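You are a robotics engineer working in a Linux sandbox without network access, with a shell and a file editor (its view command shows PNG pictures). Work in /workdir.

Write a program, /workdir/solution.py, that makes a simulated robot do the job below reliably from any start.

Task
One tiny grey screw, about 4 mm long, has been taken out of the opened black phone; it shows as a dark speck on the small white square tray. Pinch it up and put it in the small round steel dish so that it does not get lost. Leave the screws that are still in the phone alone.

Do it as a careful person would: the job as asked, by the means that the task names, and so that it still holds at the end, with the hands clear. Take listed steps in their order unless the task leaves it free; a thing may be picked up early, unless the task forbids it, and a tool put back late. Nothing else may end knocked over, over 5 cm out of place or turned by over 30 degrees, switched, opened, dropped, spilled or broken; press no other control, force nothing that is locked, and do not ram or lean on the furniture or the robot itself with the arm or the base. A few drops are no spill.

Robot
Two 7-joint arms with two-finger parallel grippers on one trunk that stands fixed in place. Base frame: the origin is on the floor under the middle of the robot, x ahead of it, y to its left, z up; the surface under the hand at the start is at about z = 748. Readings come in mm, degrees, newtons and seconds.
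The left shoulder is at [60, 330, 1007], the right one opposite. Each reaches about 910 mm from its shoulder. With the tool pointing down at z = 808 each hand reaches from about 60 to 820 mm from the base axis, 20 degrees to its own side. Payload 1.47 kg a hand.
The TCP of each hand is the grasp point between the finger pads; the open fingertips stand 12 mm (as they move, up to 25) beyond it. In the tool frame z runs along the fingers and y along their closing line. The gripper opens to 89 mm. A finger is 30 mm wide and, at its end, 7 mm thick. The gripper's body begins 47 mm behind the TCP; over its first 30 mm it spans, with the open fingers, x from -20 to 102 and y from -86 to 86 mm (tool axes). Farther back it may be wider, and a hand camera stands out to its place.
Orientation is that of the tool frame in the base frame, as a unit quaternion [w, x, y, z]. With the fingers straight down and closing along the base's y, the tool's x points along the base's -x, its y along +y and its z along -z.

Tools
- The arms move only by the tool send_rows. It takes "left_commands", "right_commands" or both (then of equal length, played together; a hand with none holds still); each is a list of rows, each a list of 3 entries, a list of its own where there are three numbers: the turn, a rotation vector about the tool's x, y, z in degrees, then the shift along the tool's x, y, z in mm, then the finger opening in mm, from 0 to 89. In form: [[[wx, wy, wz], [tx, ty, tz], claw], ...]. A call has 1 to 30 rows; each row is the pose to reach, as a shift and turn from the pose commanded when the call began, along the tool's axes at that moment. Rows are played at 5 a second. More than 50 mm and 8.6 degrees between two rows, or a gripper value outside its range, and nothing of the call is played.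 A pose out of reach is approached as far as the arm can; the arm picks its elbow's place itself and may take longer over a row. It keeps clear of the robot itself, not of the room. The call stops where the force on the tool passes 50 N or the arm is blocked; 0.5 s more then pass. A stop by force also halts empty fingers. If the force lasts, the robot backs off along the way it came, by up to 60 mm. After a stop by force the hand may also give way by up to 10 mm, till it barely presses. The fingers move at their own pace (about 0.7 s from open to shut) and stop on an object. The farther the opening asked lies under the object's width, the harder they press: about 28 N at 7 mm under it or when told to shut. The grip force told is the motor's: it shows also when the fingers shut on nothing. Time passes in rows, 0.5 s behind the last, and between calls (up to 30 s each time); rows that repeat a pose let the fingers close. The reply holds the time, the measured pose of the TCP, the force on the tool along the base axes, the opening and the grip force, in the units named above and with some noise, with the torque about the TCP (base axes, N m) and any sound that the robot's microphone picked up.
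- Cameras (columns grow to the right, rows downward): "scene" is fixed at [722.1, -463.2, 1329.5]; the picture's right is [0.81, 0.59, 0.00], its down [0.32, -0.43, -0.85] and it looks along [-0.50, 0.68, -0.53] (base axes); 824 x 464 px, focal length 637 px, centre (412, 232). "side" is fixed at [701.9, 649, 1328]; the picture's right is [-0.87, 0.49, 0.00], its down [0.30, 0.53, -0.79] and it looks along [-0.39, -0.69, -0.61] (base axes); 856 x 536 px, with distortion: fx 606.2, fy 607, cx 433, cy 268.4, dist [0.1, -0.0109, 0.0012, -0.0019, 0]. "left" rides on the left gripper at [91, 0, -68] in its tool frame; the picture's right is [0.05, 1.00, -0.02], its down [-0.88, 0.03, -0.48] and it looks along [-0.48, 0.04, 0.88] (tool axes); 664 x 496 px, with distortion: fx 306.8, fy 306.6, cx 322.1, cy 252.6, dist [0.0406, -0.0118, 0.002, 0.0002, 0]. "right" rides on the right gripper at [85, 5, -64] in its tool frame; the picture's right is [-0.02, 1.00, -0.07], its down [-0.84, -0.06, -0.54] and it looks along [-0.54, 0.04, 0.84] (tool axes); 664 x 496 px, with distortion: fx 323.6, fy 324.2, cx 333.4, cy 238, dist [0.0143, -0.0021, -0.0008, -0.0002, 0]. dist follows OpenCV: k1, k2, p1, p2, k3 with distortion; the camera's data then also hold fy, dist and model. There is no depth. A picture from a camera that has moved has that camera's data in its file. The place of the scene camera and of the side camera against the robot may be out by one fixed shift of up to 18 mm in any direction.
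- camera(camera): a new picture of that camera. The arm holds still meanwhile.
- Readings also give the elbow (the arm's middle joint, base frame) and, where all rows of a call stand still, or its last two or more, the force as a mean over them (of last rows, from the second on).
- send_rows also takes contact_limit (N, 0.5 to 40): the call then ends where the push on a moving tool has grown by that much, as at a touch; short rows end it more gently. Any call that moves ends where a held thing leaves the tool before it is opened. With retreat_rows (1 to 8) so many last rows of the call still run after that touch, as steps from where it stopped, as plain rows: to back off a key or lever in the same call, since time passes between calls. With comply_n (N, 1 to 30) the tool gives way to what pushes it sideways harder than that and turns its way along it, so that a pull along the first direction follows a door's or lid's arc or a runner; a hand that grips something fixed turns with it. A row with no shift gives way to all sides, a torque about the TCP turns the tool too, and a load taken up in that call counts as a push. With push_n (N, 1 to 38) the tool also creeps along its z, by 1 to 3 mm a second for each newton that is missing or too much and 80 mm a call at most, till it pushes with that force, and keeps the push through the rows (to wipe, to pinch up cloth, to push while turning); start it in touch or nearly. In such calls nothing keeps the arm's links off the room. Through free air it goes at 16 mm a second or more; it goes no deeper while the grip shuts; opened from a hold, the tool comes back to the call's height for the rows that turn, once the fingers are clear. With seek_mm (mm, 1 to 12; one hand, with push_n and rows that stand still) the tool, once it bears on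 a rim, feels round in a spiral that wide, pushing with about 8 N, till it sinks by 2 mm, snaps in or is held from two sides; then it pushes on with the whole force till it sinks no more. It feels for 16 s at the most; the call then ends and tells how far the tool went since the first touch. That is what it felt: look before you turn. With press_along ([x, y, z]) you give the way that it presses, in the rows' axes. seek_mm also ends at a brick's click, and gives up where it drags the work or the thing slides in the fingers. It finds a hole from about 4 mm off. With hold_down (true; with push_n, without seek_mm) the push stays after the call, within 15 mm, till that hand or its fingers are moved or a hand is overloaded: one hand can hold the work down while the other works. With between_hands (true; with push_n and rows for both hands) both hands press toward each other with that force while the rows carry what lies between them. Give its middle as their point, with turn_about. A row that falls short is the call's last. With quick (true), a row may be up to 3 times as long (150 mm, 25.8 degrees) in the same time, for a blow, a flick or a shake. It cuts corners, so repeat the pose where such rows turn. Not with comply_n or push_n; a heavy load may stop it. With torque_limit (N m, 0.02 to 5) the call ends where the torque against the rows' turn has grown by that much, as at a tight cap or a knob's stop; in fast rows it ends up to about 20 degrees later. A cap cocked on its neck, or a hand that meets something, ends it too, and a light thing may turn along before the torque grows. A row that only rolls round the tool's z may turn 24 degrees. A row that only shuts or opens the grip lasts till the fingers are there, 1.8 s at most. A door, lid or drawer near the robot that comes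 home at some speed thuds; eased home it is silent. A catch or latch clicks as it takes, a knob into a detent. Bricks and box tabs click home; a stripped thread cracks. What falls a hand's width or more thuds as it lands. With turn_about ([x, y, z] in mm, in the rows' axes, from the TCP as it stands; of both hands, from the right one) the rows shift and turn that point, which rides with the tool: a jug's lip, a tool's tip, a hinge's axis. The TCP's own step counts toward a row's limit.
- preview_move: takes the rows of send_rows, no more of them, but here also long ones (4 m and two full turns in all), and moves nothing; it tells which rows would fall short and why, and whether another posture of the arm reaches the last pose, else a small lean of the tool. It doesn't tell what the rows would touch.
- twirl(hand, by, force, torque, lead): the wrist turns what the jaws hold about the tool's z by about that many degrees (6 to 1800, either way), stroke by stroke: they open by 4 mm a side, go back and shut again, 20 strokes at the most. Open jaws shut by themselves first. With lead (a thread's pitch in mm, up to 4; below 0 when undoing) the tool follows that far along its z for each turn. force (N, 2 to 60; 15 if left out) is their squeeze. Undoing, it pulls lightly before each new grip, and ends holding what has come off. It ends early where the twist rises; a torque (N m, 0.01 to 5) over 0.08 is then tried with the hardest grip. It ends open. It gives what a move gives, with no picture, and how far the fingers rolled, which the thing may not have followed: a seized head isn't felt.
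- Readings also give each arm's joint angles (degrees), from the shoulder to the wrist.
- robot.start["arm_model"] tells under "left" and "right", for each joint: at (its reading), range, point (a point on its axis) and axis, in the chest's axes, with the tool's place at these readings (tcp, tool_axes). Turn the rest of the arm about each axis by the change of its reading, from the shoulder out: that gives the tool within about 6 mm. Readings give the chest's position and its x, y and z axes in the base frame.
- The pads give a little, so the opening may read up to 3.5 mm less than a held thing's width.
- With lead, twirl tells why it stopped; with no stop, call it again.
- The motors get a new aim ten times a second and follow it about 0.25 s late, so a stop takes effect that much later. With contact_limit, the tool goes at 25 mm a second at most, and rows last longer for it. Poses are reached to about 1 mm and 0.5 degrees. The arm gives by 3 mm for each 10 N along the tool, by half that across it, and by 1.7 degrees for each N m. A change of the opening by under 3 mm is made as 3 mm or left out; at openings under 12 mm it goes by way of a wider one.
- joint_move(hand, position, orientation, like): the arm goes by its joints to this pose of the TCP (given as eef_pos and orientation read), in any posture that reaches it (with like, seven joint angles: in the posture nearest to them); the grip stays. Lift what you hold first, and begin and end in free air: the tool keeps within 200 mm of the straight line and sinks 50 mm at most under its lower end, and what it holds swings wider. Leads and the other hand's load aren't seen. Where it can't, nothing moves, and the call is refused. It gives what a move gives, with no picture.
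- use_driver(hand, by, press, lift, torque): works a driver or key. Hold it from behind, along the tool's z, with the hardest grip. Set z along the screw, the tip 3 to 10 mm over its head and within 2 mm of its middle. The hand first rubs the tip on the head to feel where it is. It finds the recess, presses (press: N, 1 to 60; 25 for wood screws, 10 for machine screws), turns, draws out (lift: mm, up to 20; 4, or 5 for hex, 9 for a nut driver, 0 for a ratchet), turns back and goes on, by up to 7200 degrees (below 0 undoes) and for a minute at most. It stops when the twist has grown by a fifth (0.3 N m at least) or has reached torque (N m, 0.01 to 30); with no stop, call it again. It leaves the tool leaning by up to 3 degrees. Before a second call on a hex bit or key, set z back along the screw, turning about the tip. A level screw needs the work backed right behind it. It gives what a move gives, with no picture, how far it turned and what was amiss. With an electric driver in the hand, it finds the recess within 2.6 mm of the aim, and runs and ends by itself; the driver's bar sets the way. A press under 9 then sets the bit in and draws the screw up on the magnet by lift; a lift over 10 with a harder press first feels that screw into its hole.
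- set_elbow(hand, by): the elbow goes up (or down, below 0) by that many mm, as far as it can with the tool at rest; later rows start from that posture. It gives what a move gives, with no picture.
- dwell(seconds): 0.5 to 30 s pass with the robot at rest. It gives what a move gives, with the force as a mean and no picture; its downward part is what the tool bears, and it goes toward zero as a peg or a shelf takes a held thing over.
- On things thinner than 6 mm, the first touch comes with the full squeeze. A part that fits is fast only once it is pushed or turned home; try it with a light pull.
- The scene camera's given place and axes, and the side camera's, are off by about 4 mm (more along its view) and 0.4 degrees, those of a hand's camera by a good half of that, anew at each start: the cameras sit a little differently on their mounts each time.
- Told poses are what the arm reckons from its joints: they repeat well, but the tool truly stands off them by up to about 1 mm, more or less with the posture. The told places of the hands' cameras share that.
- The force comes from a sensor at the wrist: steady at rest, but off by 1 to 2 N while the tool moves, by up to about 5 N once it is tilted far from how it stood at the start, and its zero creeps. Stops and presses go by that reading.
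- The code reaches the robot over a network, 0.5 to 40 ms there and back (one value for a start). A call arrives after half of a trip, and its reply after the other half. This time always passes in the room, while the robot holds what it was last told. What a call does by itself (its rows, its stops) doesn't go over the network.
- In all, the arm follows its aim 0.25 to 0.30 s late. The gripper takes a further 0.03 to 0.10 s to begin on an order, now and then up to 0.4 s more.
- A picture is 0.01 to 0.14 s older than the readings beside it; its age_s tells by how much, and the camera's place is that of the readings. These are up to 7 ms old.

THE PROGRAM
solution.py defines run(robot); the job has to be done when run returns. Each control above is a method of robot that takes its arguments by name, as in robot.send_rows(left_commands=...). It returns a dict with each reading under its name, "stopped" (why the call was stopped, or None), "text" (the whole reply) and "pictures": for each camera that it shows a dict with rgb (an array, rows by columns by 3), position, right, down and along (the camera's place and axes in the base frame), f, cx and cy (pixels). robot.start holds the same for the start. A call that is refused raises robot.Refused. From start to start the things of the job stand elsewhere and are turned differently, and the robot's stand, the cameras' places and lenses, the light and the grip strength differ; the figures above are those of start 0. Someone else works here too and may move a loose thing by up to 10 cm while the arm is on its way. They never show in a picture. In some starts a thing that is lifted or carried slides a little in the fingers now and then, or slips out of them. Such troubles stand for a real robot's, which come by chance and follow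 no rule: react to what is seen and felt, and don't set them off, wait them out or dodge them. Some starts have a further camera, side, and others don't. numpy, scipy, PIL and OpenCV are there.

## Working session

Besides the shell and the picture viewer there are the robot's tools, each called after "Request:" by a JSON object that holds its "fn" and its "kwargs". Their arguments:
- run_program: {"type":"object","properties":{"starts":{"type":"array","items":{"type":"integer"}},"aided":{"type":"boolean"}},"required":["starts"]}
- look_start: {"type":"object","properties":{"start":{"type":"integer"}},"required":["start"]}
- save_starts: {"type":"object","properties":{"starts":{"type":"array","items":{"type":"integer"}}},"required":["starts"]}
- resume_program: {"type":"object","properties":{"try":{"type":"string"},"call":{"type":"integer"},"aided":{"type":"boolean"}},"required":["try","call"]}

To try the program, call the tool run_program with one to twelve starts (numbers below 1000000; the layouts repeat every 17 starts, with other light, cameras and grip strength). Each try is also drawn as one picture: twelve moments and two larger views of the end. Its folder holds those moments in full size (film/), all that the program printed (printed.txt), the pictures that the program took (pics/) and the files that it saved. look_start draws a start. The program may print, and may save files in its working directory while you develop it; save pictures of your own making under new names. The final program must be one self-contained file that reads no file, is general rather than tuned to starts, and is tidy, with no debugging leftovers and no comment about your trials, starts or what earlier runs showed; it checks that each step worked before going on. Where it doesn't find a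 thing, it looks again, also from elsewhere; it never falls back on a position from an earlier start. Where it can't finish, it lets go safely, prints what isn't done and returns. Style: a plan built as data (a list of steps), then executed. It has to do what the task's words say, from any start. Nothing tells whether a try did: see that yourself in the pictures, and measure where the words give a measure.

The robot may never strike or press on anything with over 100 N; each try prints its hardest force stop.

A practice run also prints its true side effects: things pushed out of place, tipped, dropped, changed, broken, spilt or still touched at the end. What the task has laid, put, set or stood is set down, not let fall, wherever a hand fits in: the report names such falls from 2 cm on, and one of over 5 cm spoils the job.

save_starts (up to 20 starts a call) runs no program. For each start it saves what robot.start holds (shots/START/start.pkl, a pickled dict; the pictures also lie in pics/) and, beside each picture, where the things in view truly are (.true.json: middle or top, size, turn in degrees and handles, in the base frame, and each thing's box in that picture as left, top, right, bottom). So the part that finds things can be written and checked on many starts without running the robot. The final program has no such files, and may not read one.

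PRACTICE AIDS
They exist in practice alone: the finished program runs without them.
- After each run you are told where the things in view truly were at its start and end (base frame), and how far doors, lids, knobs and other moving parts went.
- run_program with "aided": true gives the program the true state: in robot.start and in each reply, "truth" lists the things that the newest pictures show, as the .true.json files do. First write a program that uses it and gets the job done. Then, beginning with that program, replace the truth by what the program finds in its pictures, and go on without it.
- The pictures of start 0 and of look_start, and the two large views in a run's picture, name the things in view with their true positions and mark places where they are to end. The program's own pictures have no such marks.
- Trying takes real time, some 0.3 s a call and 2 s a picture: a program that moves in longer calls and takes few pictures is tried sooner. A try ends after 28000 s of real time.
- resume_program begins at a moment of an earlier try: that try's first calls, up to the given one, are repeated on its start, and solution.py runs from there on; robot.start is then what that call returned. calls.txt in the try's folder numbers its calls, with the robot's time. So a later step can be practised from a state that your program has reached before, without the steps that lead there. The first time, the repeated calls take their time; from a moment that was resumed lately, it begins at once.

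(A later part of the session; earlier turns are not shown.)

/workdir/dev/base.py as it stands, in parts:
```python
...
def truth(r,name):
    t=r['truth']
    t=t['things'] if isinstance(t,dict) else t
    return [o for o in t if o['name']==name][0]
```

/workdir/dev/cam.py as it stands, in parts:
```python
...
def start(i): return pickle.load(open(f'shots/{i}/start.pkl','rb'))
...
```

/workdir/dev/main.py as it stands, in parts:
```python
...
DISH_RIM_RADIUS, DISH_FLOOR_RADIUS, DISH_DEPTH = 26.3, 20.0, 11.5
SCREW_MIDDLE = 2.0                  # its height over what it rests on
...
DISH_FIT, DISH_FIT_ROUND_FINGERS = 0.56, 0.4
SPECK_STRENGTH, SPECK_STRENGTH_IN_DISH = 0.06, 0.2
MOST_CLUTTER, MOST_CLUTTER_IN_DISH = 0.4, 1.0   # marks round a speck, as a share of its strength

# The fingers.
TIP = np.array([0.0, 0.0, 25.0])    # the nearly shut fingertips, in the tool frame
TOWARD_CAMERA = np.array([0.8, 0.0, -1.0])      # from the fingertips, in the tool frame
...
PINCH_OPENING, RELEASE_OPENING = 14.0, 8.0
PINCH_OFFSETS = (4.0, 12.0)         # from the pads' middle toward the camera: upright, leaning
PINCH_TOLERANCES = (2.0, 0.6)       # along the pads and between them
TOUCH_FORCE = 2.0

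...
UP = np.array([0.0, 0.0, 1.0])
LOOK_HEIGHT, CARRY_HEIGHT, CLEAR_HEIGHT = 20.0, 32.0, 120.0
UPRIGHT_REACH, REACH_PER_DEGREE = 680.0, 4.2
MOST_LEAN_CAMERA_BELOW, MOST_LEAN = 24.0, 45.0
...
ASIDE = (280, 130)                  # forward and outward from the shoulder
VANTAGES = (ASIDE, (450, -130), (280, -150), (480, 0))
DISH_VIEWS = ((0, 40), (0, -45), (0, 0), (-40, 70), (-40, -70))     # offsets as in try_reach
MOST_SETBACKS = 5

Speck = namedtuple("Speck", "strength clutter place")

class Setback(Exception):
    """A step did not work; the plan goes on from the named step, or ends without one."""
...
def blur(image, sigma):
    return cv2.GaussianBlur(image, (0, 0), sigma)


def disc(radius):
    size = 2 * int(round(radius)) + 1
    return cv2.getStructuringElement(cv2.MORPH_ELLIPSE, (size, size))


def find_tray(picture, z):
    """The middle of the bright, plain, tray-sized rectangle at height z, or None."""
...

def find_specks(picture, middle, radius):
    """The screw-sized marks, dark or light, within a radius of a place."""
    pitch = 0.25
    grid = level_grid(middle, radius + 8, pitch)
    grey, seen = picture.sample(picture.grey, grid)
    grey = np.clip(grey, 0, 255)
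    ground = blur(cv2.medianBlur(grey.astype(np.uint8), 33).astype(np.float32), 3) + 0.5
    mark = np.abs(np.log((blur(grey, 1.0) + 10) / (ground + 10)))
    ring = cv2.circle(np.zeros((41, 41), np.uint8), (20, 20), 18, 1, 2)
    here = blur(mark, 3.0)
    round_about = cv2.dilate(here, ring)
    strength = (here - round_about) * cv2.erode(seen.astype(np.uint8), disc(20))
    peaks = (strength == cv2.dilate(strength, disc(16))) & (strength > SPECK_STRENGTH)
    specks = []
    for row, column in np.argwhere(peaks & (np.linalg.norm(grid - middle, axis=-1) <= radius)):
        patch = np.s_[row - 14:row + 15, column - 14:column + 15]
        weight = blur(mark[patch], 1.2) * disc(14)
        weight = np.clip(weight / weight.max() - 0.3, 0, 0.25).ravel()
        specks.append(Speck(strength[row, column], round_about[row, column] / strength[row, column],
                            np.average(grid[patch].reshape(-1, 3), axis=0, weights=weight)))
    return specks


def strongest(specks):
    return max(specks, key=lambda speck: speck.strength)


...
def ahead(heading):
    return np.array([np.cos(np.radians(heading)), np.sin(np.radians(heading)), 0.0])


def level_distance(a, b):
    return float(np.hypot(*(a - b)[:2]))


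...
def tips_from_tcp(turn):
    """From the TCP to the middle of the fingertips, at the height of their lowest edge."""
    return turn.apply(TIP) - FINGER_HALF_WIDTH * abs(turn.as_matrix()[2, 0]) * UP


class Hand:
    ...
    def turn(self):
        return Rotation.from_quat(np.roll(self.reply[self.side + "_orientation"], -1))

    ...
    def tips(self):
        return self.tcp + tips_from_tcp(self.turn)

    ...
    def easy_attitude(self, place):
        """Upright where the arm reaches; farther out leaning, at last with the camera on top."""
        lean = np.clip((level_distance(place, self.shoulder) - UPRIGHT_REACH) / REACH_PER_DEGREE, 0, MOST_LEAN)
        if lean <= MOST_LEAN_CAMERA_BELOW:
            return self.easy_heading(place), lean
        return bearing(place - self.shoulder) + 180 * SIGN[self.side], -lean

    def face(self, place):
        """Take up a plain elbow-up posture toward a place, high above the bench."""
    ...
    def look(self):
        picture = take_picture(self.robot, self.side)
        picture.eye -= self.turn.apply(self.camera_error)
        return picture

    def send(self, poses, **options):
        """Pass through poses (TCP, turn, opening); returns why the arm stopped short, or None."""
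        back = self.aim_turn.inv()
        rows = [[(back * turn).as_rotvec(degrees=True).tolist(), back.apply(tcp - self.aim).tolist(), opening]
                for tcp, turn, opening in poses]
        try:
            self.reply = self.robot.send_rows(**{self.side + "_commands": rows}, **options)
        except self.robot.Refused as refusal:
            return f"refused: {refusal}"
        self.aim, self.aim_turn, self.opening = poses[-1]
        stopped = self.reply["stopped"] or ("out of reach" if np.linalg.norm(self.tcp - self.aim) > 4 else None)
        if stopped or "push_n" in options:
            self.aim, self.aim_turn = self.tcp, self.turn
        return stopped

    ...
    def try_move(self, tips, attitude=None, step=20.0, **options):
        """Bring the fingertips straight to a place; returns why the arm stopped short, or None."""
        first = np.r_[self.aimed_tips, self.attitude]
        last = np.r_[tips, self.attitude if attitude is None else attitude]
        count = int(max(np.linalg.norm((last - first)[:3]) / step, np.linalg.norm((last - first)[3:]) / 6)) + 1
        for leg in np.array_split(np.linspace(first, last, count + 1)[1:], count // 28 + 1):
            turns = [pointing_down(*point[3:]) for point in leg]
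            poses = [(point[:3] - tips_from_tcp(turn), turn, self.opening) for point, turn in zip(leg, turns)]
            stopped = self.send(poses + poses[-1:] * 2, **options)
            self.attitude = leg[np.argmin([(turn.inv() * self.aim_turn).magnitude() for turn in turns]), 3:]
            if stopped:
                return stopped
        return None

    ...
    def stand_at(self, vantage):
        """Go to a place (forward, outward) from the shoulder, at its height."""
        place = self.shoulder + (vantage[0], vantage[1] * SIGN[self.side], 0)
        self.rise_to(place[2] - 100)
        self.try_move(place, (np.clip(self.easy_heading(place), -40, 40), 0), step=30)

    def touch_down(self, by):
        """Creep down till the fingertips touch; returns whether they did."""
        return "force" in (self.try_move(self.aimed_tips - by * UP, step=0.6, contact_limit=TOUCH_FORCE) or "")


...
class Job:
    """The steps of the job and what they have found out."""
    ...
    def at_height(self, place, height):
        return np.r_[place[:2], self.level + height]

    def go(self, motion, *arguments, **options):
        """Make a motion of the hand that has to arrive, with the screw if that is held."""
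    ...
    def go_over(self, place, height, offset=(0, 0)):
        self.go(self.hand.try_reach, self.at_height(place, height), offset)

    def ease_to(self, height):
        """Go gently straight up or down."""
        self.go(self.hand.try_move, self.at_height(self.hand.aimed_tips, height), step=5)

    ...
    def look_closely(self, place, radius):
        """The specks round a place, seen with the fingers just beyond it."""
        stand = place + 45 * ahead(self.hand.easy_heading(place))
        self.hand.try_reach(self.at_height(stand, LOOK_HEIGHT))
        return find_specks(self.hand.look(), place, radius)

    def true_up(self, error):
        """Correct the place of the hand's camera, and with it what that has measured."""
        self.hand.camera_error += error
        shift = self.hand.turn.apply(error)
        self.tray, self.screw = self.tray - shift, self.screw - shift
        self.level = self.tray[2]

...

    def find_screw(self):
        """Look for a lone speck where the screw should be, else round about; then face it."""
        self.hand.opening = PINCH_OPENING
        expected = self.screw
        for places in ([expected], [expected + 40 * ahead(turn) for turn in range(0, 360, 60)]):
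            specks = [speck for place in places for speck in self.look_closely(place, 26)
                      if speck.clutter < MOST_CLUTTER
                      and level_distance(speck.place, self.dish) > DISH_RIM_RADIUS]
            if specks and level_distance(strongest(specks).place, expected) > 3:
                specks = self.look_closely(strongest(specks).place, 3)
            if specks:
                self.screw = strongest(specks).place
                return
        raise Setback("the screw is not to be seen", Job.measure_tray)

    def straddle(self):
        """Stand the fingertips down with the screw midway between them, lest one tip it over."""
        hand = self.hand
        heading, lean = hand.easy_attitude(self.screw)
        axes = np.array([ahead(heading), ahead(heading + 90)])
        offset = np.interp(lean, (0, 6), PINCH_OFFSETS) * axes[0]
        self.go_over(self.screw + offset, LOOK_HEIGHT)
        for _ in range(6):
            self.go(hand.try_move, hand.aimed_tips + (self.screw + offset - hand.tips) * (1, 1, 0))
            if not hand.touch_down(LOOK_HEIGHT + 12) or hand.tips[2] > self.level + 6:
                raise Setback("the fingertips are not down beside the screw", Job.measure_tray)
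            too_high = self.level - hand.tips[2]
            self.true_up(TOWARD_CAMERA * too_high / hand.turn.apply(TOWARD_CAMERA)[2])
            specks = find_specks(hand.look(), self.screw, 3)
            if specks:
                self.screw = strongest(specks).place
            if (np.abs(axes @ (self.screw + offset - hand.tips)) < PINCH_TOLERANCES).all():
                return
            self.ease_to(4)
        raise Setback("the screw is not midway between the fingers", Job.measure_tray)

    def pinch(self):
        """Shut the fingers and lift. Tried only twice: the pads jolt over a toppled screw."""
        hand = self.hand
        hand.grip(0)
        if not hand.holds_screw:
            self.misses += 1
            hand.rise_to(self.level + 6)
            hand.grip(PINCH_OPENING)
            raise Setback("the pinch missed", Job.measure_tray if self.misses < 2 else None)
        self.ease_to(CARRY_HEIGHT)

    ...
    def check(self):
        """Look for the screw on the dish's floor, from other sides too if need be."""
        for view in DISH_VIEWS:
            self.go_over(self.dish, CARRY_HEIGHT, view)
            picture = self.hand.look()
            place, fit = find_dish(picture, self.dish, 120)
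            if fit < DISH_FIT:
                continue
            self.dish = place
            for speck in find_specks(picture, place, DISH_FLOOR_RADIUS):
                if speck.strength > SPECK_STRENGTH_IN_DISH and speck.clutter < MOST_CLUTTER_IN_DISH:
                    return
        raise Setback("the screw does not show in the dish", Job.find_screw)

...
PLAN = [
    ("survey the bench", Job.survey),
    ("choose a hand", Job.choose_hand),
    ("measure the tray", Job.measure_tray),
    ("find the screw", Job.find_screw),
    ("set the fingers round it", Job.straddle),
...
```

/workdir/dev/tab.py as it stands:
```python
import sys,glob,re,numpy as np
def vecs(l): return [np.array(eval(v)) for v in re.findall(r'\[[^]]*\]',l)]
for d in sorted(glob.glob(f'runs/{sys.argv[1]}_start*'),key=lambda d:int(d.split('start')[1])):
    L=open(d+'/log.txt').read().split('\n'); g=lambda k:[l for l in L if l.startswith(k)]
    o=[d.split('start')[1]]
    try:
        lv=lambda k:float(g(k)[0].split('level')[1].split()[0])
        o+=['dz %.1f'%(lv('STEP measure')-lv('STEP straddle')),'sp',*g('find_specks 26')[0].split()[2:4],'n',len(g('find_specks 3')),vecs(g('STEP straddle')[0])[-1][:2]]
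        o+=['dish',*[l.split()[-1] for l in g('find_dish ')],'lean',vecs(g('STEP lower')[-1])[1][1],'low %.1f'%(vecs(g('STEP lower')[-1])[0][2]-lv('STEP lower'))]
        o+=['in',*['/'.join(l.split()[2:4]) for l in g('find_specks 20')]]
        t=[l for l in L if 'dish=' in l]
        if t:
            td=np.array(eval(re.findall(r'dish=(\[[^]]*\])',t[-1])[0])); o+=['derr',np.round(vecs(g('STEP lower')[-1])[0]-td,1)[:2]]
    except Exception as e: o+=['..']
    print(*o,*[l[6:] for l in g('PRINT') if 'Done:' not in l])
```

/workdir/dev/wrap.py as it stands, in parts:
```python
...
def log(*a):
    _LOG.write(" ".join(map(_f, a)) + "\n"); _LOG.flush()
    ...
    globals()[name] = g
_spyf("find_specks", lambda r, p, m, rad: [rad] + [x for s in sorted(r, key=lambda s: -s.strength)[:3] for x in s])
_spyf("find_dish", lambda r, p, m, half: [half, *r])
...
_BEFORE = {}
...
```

View /workdir/dev/m.png

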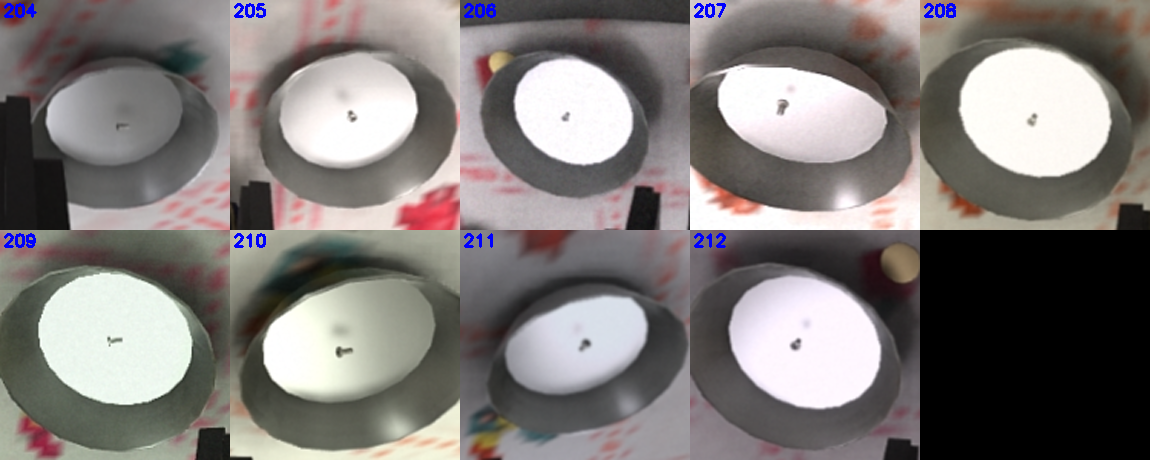

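```bash
cd /workdir && python - <<'E'
s=open('dev/main.py').read()
def between(a,b,new):
    global s
    i=s.index(a); j=s.index(b,i) if b else len(s)
    s=s[:i]+new+s[j:]
def rep(a,b):
    global s
    assert s.count(a)==1,a
    s=s.replace(a,b)
between("SPECK_STRENGTH, SPECK_STRENGTH_IN_DISH","\n# The fingers","""SPECK_STRENGTH, SPECK_STRENGTH_IN_DISH = 0.06, 0.14
CLUTTER_IN_THE_OPEN, CLUTTER_HEMMED_IN = 0.45, 1.0  # marks round a speck, against its strength
""")
between("PINCH_OFFSETS =","TOUCH_FORCE =","""PINCH_UPRIGHT = (4.0, 6.0)          # the screw's place on the pads, toward the camera, and its slack
PINCH_LEANING = (11.0, 2.0)         # close to the pads' low corner
OFF_MIDDLE = (0.6, 0.7, 0.8, 1.0, 1.2)          # what is allowed between the pads, try by try
""")
rep('''def find_specks(picture, middle, radius):
    """The screw-sized marks, dark or light, within a radius of a place."""''','''def find_specks(picture, middle, radius, clutter):
    """The lone screw-sized marks, dark or light, within a radius of a place."""''')
between("    peaks = (strength ==","def strongest",'''    peaks = (strength == cv2.dilate(strength, disc(16))) & (strength > SPECK_STRENGTH)
    peaks &= (round_about < clutter * strength) & (np.linalg.norm(grid - middle, axis=-1) <= radius)
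    specks = []
    for row, column in np.argwhere(peaks):
        patch = np.s_[row - 14:row + 15, column - 14:column + 15]
        weight = blur(mark[patch], 1.2) * disc(14)
        weight = np.clip(weight / weight.max() - 0.3, 0, 0.25)
        place = np.average(grid[patch].reshape(-1, 3), axis=0, weights=weight.ravel())
        specks.append(Speck(strength[row, column], place))
    return specks


''')
rep('"strength clutter place"','"strength place"')
rep("return find_specks(self.hand.look(), place, radius)","return find_specks(self.hand.look(), place, radius, CLUTTER_IN_THE_OPEN)")
between("    def find_screw","    def pinch",'''    def find_screw(self):
        """Look for a lone speck where the screw should be, else round about; then face it."""
        self.hand.opening = PINCH_OPENING
        expected = self.screw
        for places in ([expected], [expected + 25 * ahead(turn) for turn in range(0, 360, 60)]):
            specks = [speck for place in places for speck in self.look_closely(place, 28)
                      if level_distance(speck.place, self.dish) > DISH_RIM_RADIUS]
            if specks and level_distance(strongest(specks).place, expected) > 3:
                specks = self.look_closely(strongest(specks).place, 3)
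            if specks:
                self.screw = strongest(specks).place
                return
        raise Setback("the screw is not to be seen", Job.measure_tray)

    def straddle(self):
        """Stand the fingertips down with the screw midway between them, lest one tip it over."""
        hand = self.hand
        heading, lean = hand.easy_attitude(self.screw)
        along, across = ahead(heading), ahead(heading + 90)
        offset, slack = PINCH_LEANING if lean > 1 else PINCH_UPRIGHT

        def shortfall():
            return (self.screw + offset * along - hand.tips) * (1, 1, 0)

        self.go_over(self.screw + offset * along, LOOK_HEIGHT)
        for allowed in OFF_MIDDLE:
            self.go(hand.try_move, hand.aimed_tips + shortfall())
            if not hand.touch_down(LOOK_HEIGHT + 12) or hand.tips[2] > self.level + 6:
                raise Setback("the fingertips are not down beside the screw", Job.measure_tray)
            too_high = self.level - hand.tips[2]
            self.true_up(TOWARD_CAMERA * too_high / hand.turn.apply(TOWARD_CAMERA)[2])
            specks = find_specks(hand.look(), self.screw, 3, CLUTTER_HEMMED_IN)
            if specks:
                self.screw = strongest(specks).place
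            if abs(across @ shortfall()) < allowed and abs(along @ shortfall()) < slack:
                return
            self.ease_to(4)
        raise Setback("the screw is not midway between the fingers", Job.measure_tray)

''')
between("            for speck in find_specks(picture, place, DISH","        raise Setback(\"the screw does not show",'''            specks = find_specks(picture, place, DISH_FLOOR_RADIUS, CLUTTER_HEMMED_IN)
            if specks and strongest(specks).strength > SPECK_STRENGTH_IN_DISH:
                return
''')
open('dev/main.py','w').write(s)
E
sed -i 's/lambda r, p, m, rad:/lambda r, p, m, rad, c:/' dev/wrap.py; awk 'length>100{print FNR": "$0}' dev/main.py; wc -l dev/main.py
```

```text
30: PINCH_UPRIGHT = (4.0, 6.0)          # the screw's place on the pads, toward the camera, and its slack
130:         outlines, _ = cv2.findContours((light > level).astype(np.uint8), cv2.RETR_LIST, cv2.CHAIN_APPROX_NONE)
146:     places = [place for place in (find_tray(picture, z) for picture in pictures) if place is not None]
147:     return min(places, key=lambda place: sum(level_distance(place, other) for other in places), default=None)
234:     weight = np.maximum(slope - 0.5 * slope.max(), 0) * (np.abs(places - places[slope.argmax()]) < 1.0)
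287:         self.shoulder = np.add(robot.start["chest position"], robot.start["arm_model"][side]["point"][0])
319:         lean = np.clip((level_distance(place, self.shoulder) - UPRIGHT_REACH) / REACH_PER_DEGREE, 0, MOST_LEAN)
345:         rows = [[(back * turn).as_rotvec(degrees=True).tolist(), back.apply(tcp - self.aim).tolist(), opening]
352:         stopped = self.reply["stopped"] or ("out of reach" if np.linalg.norm(self.tcp - self.aim) > 4 else None)
364:         count = int(max(np.linalg.norm((last - first)[:3]) / step, np.linalg.norm((last - first)[3:]) / 6)) + 1
367:             poses = [(point[:3] - tips_from_tcp(turn), turn, self.opening) for point, turn in zip(leg, turns)]
369:             self.attitude = leg[np.argmin([(turn.inv() * self.aim_turn).magnitude() for turn in turns]), 3:]
385:             stopped = self.try_move(near, (self.attitude[0], 0)) or self.try_move(near, (heading, 0))
401:         return "force" in (self.try_move(self.aimed_tips - by * UP, step=0.6, contact_limit=TOUCH_FORCE) or "")
556:         """Look from beside the dish till it shows where it did before; follow it if it was moved."""
653 dev/main.py
```

```bash
cd /workdir && python - <<'E'
s=open('dev/main.py').read()
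def rep(a,b):
    global s
    assert s.count(a)==1,a
    s=s.replace(a,b)
rep("# the screw's place on the pads, toward the camera, and its slack","# from the pads' middle toward the camera, give or take")
rep('''        outlines, _ = cv2.findContours((light > level).astype(np.uint8), cv2.RETR_LIST, cv2.CHAIN_APPROX_NONE)
''','''        bright = (light > level).astype(np.uint8)
        outlines, _ = cv2.findContours(bright, cv2.RETR_LIST, cv2.CHAIN_APPROX_NONE)
''')
rep('''    places = [place for place in (find_tray(picture, z) for picture in pictures) if place is not None]
    return min(places, key=lambda place: sum(level_distance(place, other) for other in places), default=None)
''','''    sightings = (find_tray(picture, z) for picture in pictures)
    places = [place for place in sightings if place is not None]
    return min(places, default=None,
               key=lambda place: sum(level_distance(place, other) for other in places))
''')
rep('''    weight = np.maximum(slope - 0.5 * slope.max(), 0) * (np.abs(places - places[slope.argmax()]) < 1.0)
''','''    at_edge = np.abs(places - places[slope.argmax()]) < 1.0
    weight = np.maximum(slope - 0.5 * slope.max(), 0) * at_edge
''')
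rep('''        self.shoulder = np.add(robot.start["chest position"], robot.start["arm_model"][side]["point"][0])
''','''        self.shoulder = np.add(robot.start["chest position"],
                               robot.start["arm_model"][side]["point"][0])
''')
rep('''        lean = np.clip((level_distance(place, self.shoulder) - UPRIGHT_REACH) / REACH_PER_DEGREE, 0, MOST_LEAN)
''','''        beyond = level_distance(place, self.shoulder) - UPRIGHT_REACH
        lean = np.clip(beyond / REACH_PER_DEGREE, 0, MOST_LEAN)
''')
rep('''        rows = [[(back * turn).as_rotvec(degrees=True).tolist(), back.apply(tcp - self.aim).tolist(), opening]
                for tcp, turn, opening in poses]
''','''        rows = [[(back * turn).as_rotvec(degrees=True).tolist(),
                 back.apply(tcp - self.aim).tolist(), opening] for tcp, turn, opening in poses]
''')
rep('''        stopped = self.reply["stopped"] or ("out of reach" if np.linalg.norm(self.tcp - self.aim) > 4 else None)
''','''        stopped = self.reply["stopped"]
        if not stopped and np.linalg.norm(self.tcp - self.aim) > 6:
            stopped = "out of reach"
''')
rep('''        count = int(max(np.linalg.norm((last - first)[:3]) / step, np.linalg.norm((last - first)[3:]) / 6)) + 1
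''','''        way = last - first
        count = int(max(np.linalg.norm(way[:3]) / step, np.linalg.norm(way[3:]) / 6)) + 1
''')
rep('''            poses = [(point[:3] - tips_from_tcp(turn), turn, self.opening) for point, turn in zip(leg, turns)]
''','''            poses = [(point[:3] - tips_from_tcp(turn), turn, self.opening)
                     for point, turn in zip(leg, turns)]
''')
rep('''            self.attitude = leg[np.argmin([(turn.inv() * self.aim_turn).magnitude() for turn in turns]), 3:]
''','''            reached = np.argmin([(turn.inv() * self.aim_turn).magnitude() for turn in turns])
            self.attitude = leg[reached, 3:]
''')
rep('''            stopped = self.try_move(near, (self.attitude[0], 0)) or self.try_move(near, (heading, 0))
''','''            stopped = (self.try_move(near, (self.attitude[0], 0))
                       or self.try_move(near, (heading, 0)))
''')
rep('''        return "force" in (self.try_move(self.aimed_tips - by * UP, step=0.6, contact_limit=TOUCH_FORCE) or "")
''','''        stopped = self.try_move(self.aimed_tips - by * UP, step=0.6, contact_limit=TOUCH_FORCE)
        return "force" in (stopped or "")
''')
rep('''        if stopped or "push_n" in options:''','''        if stopped:''')
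rep('''"""Look from beside the dish till it shows where it did before; follow it if it was moved."""''','''"""Look from beside the dish, follow it if it has been moved, and then go over it."""''')
open('dev/main.py','w').write(s)
E
sed -n '/^class Hand/,$p' dev/main.py | sed -n '62,175p'; tail -22 dev/main.py
```

```text
    def look(self):
        picture = take_picture(self.robot, self.side)
        picture.eye -= self.turn.apply(self.camera_error)
        return picture

    def send(self, poses, **options):
        """Pass through poses (TCP, turn, opening); returns why the arm stopped short, or None."""
        back = self.aim_turn.inv()
        rows = [[(back * turn).as_rotvec(degrees=True).tolist(),
                 back.apply(tcp - self.aim).tolist(), opening] for tcp, turn, opening in poses]
        try:
            self.reply = self.robot.send_rows(**{self.side + "_commands": rows}, **options)
        except self.robot.Refused as refusal:
            return f"refused: {refusal}"
        self.aim, self.aim_turn, self.opening = poses[-1]
        stopped = self.reply["stopped"]
        if not stopped and np.linalg.norm(self.tcp - self.aim) > 6:
            stopped = "out of reach"
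        if stopped:
            self.aim, self.aim_turn = self.tcp, self.turn
        return stopped

    def grip(self, opening):
        return self.send([(self.aim, self.aim_turn, opening)] * 4)

    def try_move(self, tips, attitude=None, step=20.0, **options):
        """Bring the fingertips straight to a place; returns why the arm stopped short, or None."""
        first = np.r_[self.aimed_tips, self.attitude]
        last = np.r_[tips, self.attitude if attitude is None else attitude]
        way = last - first
        count = int(max(np.linalg.norm(way[:3]) / step, np.linalg.norm(way[3:]) / 6)) + 1
        for leg in np.array_split(np.linspace(first, last, count + 1)[1:], count // 28 + 1):
            turns = [pointing_down(*point[3:]) for point in leg]
            poses = [(point[:3] - tips_from_tcp(turn), turn, self.opening)
                     for point, turn in zip(leg, turns)]
            stopped = self.send(poses + poses[-1:] * 2, **options)
            reached = np.argmin([(turn.inv() * self.aim_turn).magnitude() for turn in turns])
            self.attitude = leg[reached, 3:]
            if stopped:
                return stopped
        return None

    def try_reach(self, place, offset=(0, 0)):
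        """Like try_move, in the attitude that suits the place; turns right round only closer in.

        The offset runs away from the shoulder, and across that to the arm's own side.
        """
        heading, lean = self.easy_attitude(place)
        toward = bearing(place - self.shoulder)
        tips = place + offset[0] * ahead(toward) + offset[1] * ahead(toward + 90 * SIGN[self.side])
        stopped = None
        if abs(heading - self.attitude[0]) > 100:
            near = np.r_[self.shoulder[:2], place[2]] + (UPRIGHT_REACH - 60) * ahead(toward)
            stopped = (self.try_move(near, (self.attitude[0], 0))
                       or self.try_move(near, (heading, 0)))
        return stopped or self.try_move(tips, (heading, lean))

    def rise_to(self, z):
        """Go straight up, unless the fingertips are that high already."""
        if self.aimed_tips[2] < z - 1:
            self.try_move(np.r_[self.aimed_tips[:2], z], step=15)

    def stand_at(self, vantage):
        """Go to a place (forward, outward) from the shoulder, at its height."""
        place = self.shoulder + (vantage[0], vantage[1] * SIGN[self.side], 0)
        self.rise_to(place[2] - 100)
        self.try_move(place, (np.clip(self.easy_heading(place), -40, 40), 0), step=30)

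    def touch_down(self, by):
        """Creep down till the fingertips touch; returns whether they did."""
        stopped = self.try_move(self.aimed_tips - by * UP, step=0.6, contact_limit=TOUCH_FORCE)
        return "force" in (stopped or "")


# ---------------------------------------------------------------- the job

class Job:
    """The steps of the job and what they have found out."""

    def __init__(self, robot):
        self.robot = robot
        self.hands = [Hand(robot, side) for side in SIGN]
        self.hand = self.hands[0]
        self.level = BENCH_ROUGHLY[2]
        self.tray = self.dish = self.screw = None
        self.misses = 0

    def at_height(self, place, height):
        return np.r_[place[:2], self.level + height]

    def go(self, motion, *arguments, **options):
        """Make a motion of the hand that has to arrive, with the screw if that is held."""
        held = self.hand.holds_screw
        stopped = motion(*arguments, **options)
        if held:
            self.screw = self.at_height(self.hand.tips, SCREW_MIDDLE)
            if not self.hand.holds_screw:
                raise Setback("the screw has slipped from the pads", Job.carry)
        if stopped:
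            raise Setback(f"the {self.hand.side} arm did not arrive ({stopped})")

    def go_over(self, place, height, offset=(0, 0)):
        self.go(self.hand.try_reach, self.at_height(place, height), offset)

    def ease_to(self, height):
        """Go gently straight up or down."""
        self.go(self.hand.try_move, self.at_height(self.hand.aimed_tips, height), step=5)

    def look_round(self):
        return [take_picture(self.robot, name) for name in self.robot.start["pictures"]]

    def look_closely(self, place, radius):
        """The specks round a place, seen with the fingers just beyond it."""
        stand = place + 45 * ahead(self.hand.easy_heading(place))
    ("see that it is in the dish", Job.check),
    ("withdraw", Job.withdraw),
]


def run(robot):
    job = Job(robot)
    names, steps = zip(*PLAN)
    index = setbacks = 0
    while index < len(PLAN):
        try:
            steps[index](job)
            index += 1
        except Setback as setback:
            print(f"{names[index]}: {setback}")
            setbacks += 1
            if setback.resume is None or setbacks > MOST_SETBACKS:
                job.give_up()
                print("Not done:", ", ".join(names[index:-1]))
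                return
            index = steps.index(setback.resume)
    print("Done: the screw is in the dish.")
```

```bash
cd /workdir && python - <<'E'
s=open('dev/main.py').read()
def rep(a,b):
    global s
    assert s.count(a)==1,a
    s=s.replace(a,b)
rep("((0, 40), (0, -45), (0, 0), (-40, 70), (-40, -70))","((0, -45), (0, 40), (0, 0), (-40, -70), (-40, 50))")
rep('''        stopped = motion(*arguments, **options)
        if held:
            self.screw = self.at_height(self.hand.tips, SCREW_MIDDLE)
            if not self.hand.holds_screw:
                raise Setback("the screw has slipped from the pads", Job.carry)
        if stopped:
            raise Setback(f"the {self.hand.side} arm did not arrive ({stopped})")
''','''        for _ in range(2):
            stopped = motion(*arguments, **options)
            if held:
                self.screw = self.at_height(self.hand.tips, SCREW_MIDDLE)
                if not self.hand.holds_screw:
                    raise Setback("the screw has slipped from the pads", Job.carry)
            if not stopped:
                return
            if "force" in stopped or "block" in stopped:
                break
        raise Setback(f"the {self.hand.side} arm did not arrive ({stopped})")
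''')
rep("self.tcp - self.aim) > 6","self.tcp - self.aim) > 4")
open('dev/main.py','w').write(s)
E
cat > dev/expE.py <<'E'

# fault injection, chosen by the layout
def _once(name, f):
    def g(j): _BEFORE.pop(name); log("INJECT", name); f(j)
    _BEFORE[name] = g
def _force(side):
    def choose(j):
        j.hand, idle = sorted(j.hands, key=lambda h: h.side != side); idle.stand_at(ASIDE); j.hand.face(j.tray)
    PLAN[1] = ("choose", choose)
def _blind(name, n, value):
    f = globals()[name]; left = [n]
    def g(*a):
        r = f(*a); left[0] -= 1
        return value(r) if left[0] >= 0 else r
    globals()[name] = g
_run0 = _run
def _run(robot):
    x, y = robot.truth["screw dish"]["centre"][:2]
    if abs(x - 787) < 2: _force("right"); _once("carry", lambda j: setattr(j, "dish", j.dish + (-90, -45, 0)))
    if abs(x - 573) < 2: _blind("find_tray_widely", 4, lambda r: None); _once("carry", lambda j: setattr(j, "dish", j.dish + (80, -60, 0)))
    _run0(robot)
E
cat dev/main.py dev/wrap.py dev/expE.py > solution.py; python -c "import solution"; grep -h -o "the held thing left.*" runs/020_start105/calls.txt | head -1
```

```text
(no output)
```

Request:
{"fn": "run_program", "kwargs": {"starts": [20,102], "aided": true}}

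```text
start 20: the program ran to its end; ended at 69 s after 46 calls; force stops 0; side effects: none; picture: runs/023_start20/film.png
truly, at the start (base frame, mm): screw dish middle [787.0, 92.0, 765.0], turned -55.0 degrees; battery tray middle [465.0, -121.0, 758.0], turned 97.0 degrees; bottle cap middle [568.0, 477.0, 893.0], turned 64.0 degrees; distilled water bottle middle [568.0, 477.0, 827.0], turned 64.0 degrees
truly, at the end (base frame, mm): screw dish middle [787.0, 92.0, 765.0], turned -55.0 degrees; swivel cap middle [861.0, 171.0, 765.0], turned to 0.0 degrees (shut 0.0, open 360.0); long brush middle [834.0, 196.0, 763.0], turned 4.0 degrees; black screwdriver middle [883.0, 102.0, 765.0], turned -72.0 degrees; orange screwdriver middle [769.0, 235.0, 764.0], turned -165.0 degrees; blue star screwdriver middle [787.0, 276.0, 764.0], turned -160.0 degrees; blue cross screwdriver middle [752.0, 291.0, 764.0], turned -134.0 degrees; back cover middle [809.0, -59.0, 762.0], turned -134.0 degrees; swivel cap middle [844.0, 297.0, 764.0], turned to 0.0 degrees (shut 0.0, open 360.0); tweezer leg middle [952.0, 150.0, 763.0], turned to -0.0 degrees (shut 0.0, open 4.0); tweezers middle [960.0, 148.0, 759.0], turned 4.0 degrees; swivel cap middle [795.0, 335.0, 764.0], turned to -0.0 degrees (shut 0.0, open 360.0); bottle cap middle [568.0, 477.0, 893.0], turned 64.0 degrees; swabs drawer middle [349.0, 680.0, 879.0], slid to -0.0 (shut 0.0, open 90.0); paint brush middle [961.0, 265.0, 764.0], turned -169.0 degrees; speaker cover middle [940.0, -35.0, 764.0], turned -40.0 degrees
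truly, parts that move: swabs drawer slides from 0 (shut) to 90 (open) mm: -0 at the start, -0 to -0 on the way, -0 at the end; cameras drawer slides from 0 (shut) to 90 (open) mm: 0 at the start, 0 to 0 on the way, 0 at the end; batteries drawer slides from 0 (shut) to 90 (open) mm: 0 at the start, 0 to 0 on the way, 0 at the end; boards drawer slides from 0 (shut) to 90 (open) mm: 0 at the start, 0 to 0 on the way, 0 at the end; keys drawer slides from 0 (shut) to 90 (open) mm: 0 at the start, 0 to 0 on the way, 0 at the end; speakers drawer slides from 0 (shut) to 90 (open) mm: -0 at the start, -0 to -0 on the way, -0 at the end; bath lid turns from 0 (shut) to 100 (open) degrees: -0 at the start, -0 to -0 on the way, -0 at the end; key tag turns from -85 (shut) to 85 (open) degrees: -0.3 at the start, -0.3 to -0.3 on the way, -0.3 at the end
Done: the screw is in the dish.

start 102: the program ran to its end; ended at 91 s after 70 calls; force stops 0; side effects: none; picture: runs/023_start102/film.png
truly, at the start (base frame, mm): screw dish middle [573.0, 278.0, 755.0], turned 82.0 degrees; bottle cap middle [607.0, 471.0, 884.0], turned 141.0 degrees; battery tray middle [322.0, -83.0, 749.0], turned 89.0 degrees; distilled water bottle middle [607.0, 471.0, 817.0], turned 141.0 degrees; wrist strap middle [627.0, -187.0, 757.0], its own corners [[699.0, -201.0, 756.0], [700.0, -181.0, 756.0], [700.0, -181.0, 754.0], [699.0, -201.0, 754.0]], 54% lying open; wrist strap middle [638.0, -166.0, 755.0], its own corners [[700.0, -194.0, 751.0], [706.0, -174.0, 751.0], [706.0, -174.0, 750.0], [700.0, -194.0, 750.0]], 61% lying open; back cover middle [662.0, -69.0, 753.0], turned -142.0 degrees; key tag middle [646.0, -195.0, 750.0], turned to -0.3 degrees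 (shut -85.0, open 85.0); blue cross screwdriver middle [684.0, 298.0, 755.0], turned 142.0 degrees; blue star screwdriver middle [674.0, 229.0, 755.0], turned 173.0 degrees; batteries drawer middle [424.0, 724.0, 870.0], slid to 0.0 (shut 0.0, open 90.0)
truly, at the end (base frame, mm): loose screw middle [572.0, 277.0, 754.0], turned 134.0 degrees; screw dish middle [573.0, 278.0, 755.0], turned 82.0 degrees; distilled water bottle middle [607.0, 471.0, 817.0], turned 141.0 degrees; blue cross screwdriver middle [684.0, 298.0, 755.0], turned 142.0 degrees; blue star screwdriver middle [674.0, 229.0, 755.0], turned 173.0 degrees; orange screwdriver middle [683.0, 244.0, 754.0], turned 173.0 degrees; swivel cap middle [733.0, 260.0, 755.0], turned to -0.0 degrees (shut 0.0, open 360.0); swivel cap middle [734.0, 221.0, 755.0], turned to 0.0 degrees (shut 0.0, open 360.0); long brush middle [696.0, 175.0, 754.0], turned 8.0 degrees; swivel cap middle [761.0, 145.0, 756.0], turned to 0.0 degrees (shut 0.0, open 360.0); start key middle [645.0, 586.0, 787.0], slid to -0.0 (shut 0.0, open 2.0); black screwdriver middle [721.0, 85.0, 756.0], turned -123.0 degrees; paint brush middle [857.0, 230.0, 755.0], turned -177.0 degrees; antistatic brush middle [880.0, 302.0, 754.0], turned 179.0 degrees; paper tray door middle [888.0, 352.0, 811.0], turned to 0.0 degrees (shut 0.0, open 88.0); phone middle [571.0, -368.0, 788.0], turned 141.0 degrees
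truly, parts that move: key tag turns from -85 (shut) to 85 (open) degrees: -0.3 at the start, -0.3 to -0.3 on the way, -0.3 at the end; batteries drawer slides from 0 (shut) to 90 (open) mm: 0 at the start, 0 to 0 on the way, 0 at the end; swabs drawer slides from 0 (shut) to 90 (open) mm: -0 at the start, -0 to -0 on the way, -0 at the end; cameras drawer slides from 0 (shut) to 90 (open) mm: 0 at the start, 0 to 0 on the way, 0 at the end; boards drawer slides from 0 (shut) to 90 (open) mm: 0 at the start, 0 to 0 on the way, 0 at the end; keys drawer slides from 0 (shut) to 90 (open) mm: 0 at the start, 0 to 0 on the way, 0 at the end; speakers drawer slides from 0 (shut) to 90 (open) mm: 0 at the start, 0 to 0 on the way, 0 at the end; bath lid turns from 0 (shut) to 100 (open) degrees: -0 at the start, -0 to -0 on the way, -0 at the end
Done: the screw is in the dish.
```

```bash
cd /workdir && python dev/tab.py 023; grep -h "_widely" runs/023_start102/log.txt | cut -c6-; sed -n '/STEP pinch/,/STEP carry/p' runs/023_start20/log.txt | cut -c1-100
```

```text
20 ..
102 ..
tray_widely [324.1, -72.7, 748.0]
dish_widely [576.0, 282.0, 748.0]
tray_widely [328.8, -72.2, 748.0]
dish_widely [576.0, 282.0, 748.0]
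tray_widely None
dish_widely [576.0, 284.0, 748.0]
tray_widely [324.1, -73.1, 748.0]
dish_widely [576.0, 282.0, 748.0]
tray_widely [328.8, -72.5, 748.0]
dish_widely [574.0, 284.0, 748.0]
dish_widely [574.0, 286.0, 748.8]
STEP pinch right tips [467.0, -120.0, 790.4] att [2.3, 0.0] level 757.84 rel [-0.1, -0.0, 30.6]
INJECT carry
  ROW r 35.50 [673.3, 73.0, 818.7] F 0.40 w 2.30 j7 -143.30 
  CAM 11 right screw=[677, 73, 795]t14 dish=[787, 92, 765] tray=[465, -120, 758]
find_dish 120 [795.7, 142.7, 757.8] 0.24
  CAM 12 scene screw=[677, 73, 795]t14 dish=[787, 92, 765] tray=[465, -120, 758]
  CAM 13 right screw=[677, 73, 795]t14 dish=[787, 92, 765] tray=[465, -120, 758]
  CAM 14 left screw=[677, 73, 795]t14 dish=[787, 92, 765] tray=[465, -120, 758]
  CAM 15 side screw=[677, 73, 795]t14 dish=[787, 92, 765] tray=[465, -120, 758]
find_dish_widely [788.0, 75.0, 757.8]
  ROW r 38.20 [601.5, -29.2, 815.2] F 0.00 w 2.30 j7 -153.50 
  ROW r 44.40 [601.8, -29.1, 815.3] F -0.20 w 2.30 j7 -11.30 
  ROW r 47.50 [752.8, 106.5, 819.9] F 0.40 w 2.30 j7 -10.70 
  CAM 16 right screw=[767, 114, 802]t36 dish=[787, 92, 765]
find_dish 120 [786.7, 91.7, 757.8] 0.72
  ROW r 48.80 [750.6, 122.6, 819.5] F 0.30 w 2.30 j7 -10.60 
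  CAM 17 right screw=[765, 130, 803]t38 dish=[787, 92, 765]
find_dish 120 [787.4, 91.4, 757.8] 0.79
  ROW r 50.50 [774.3, 83.3, 820.0] F 0.70 w 2.30 j7 -15.80 
STEP carry right tips [787.7, 91.1, 791.1] att [-149.9, -38.3] level 757.84 rel [-19.4, -0.0, 24.5]
```

```bash
cd /workdir && cp dev/main.py solution.py && python -c "import solution" && grep -h -E "^find_(dish|specks) " runs/023_start102/log.txt | cut -c1-60; grep -c "STEP straddle" runs/023_start102/log.txt
```

```text
find_specks 28 0.20 [320.5, -81.9, 753.0]
find_specks 3 0.30 [321.6, -82.7, 750.8]
find_dish 120 [573.7, 277.7, 748.8] 0.46
find_dish 120 [573.7, 277.7, 748.8] 0.73
find_dish 120 [573.4, 278.4, 748.8] 0.76
find_dish 10 [573.1, 278.1, 748.8] 0.53
find_dish 120 [573.1, 278.1, 748.8] 0.71
find_specks 20.00 0.12 [576.5, 280.9, 748.8]
find_dish 120 [573.8, 277.8, 748.8] 0.84
find_specks 20.00 0.35 [575.8, 276.4, 748.8] 0.07 [569.1, 27
1
```

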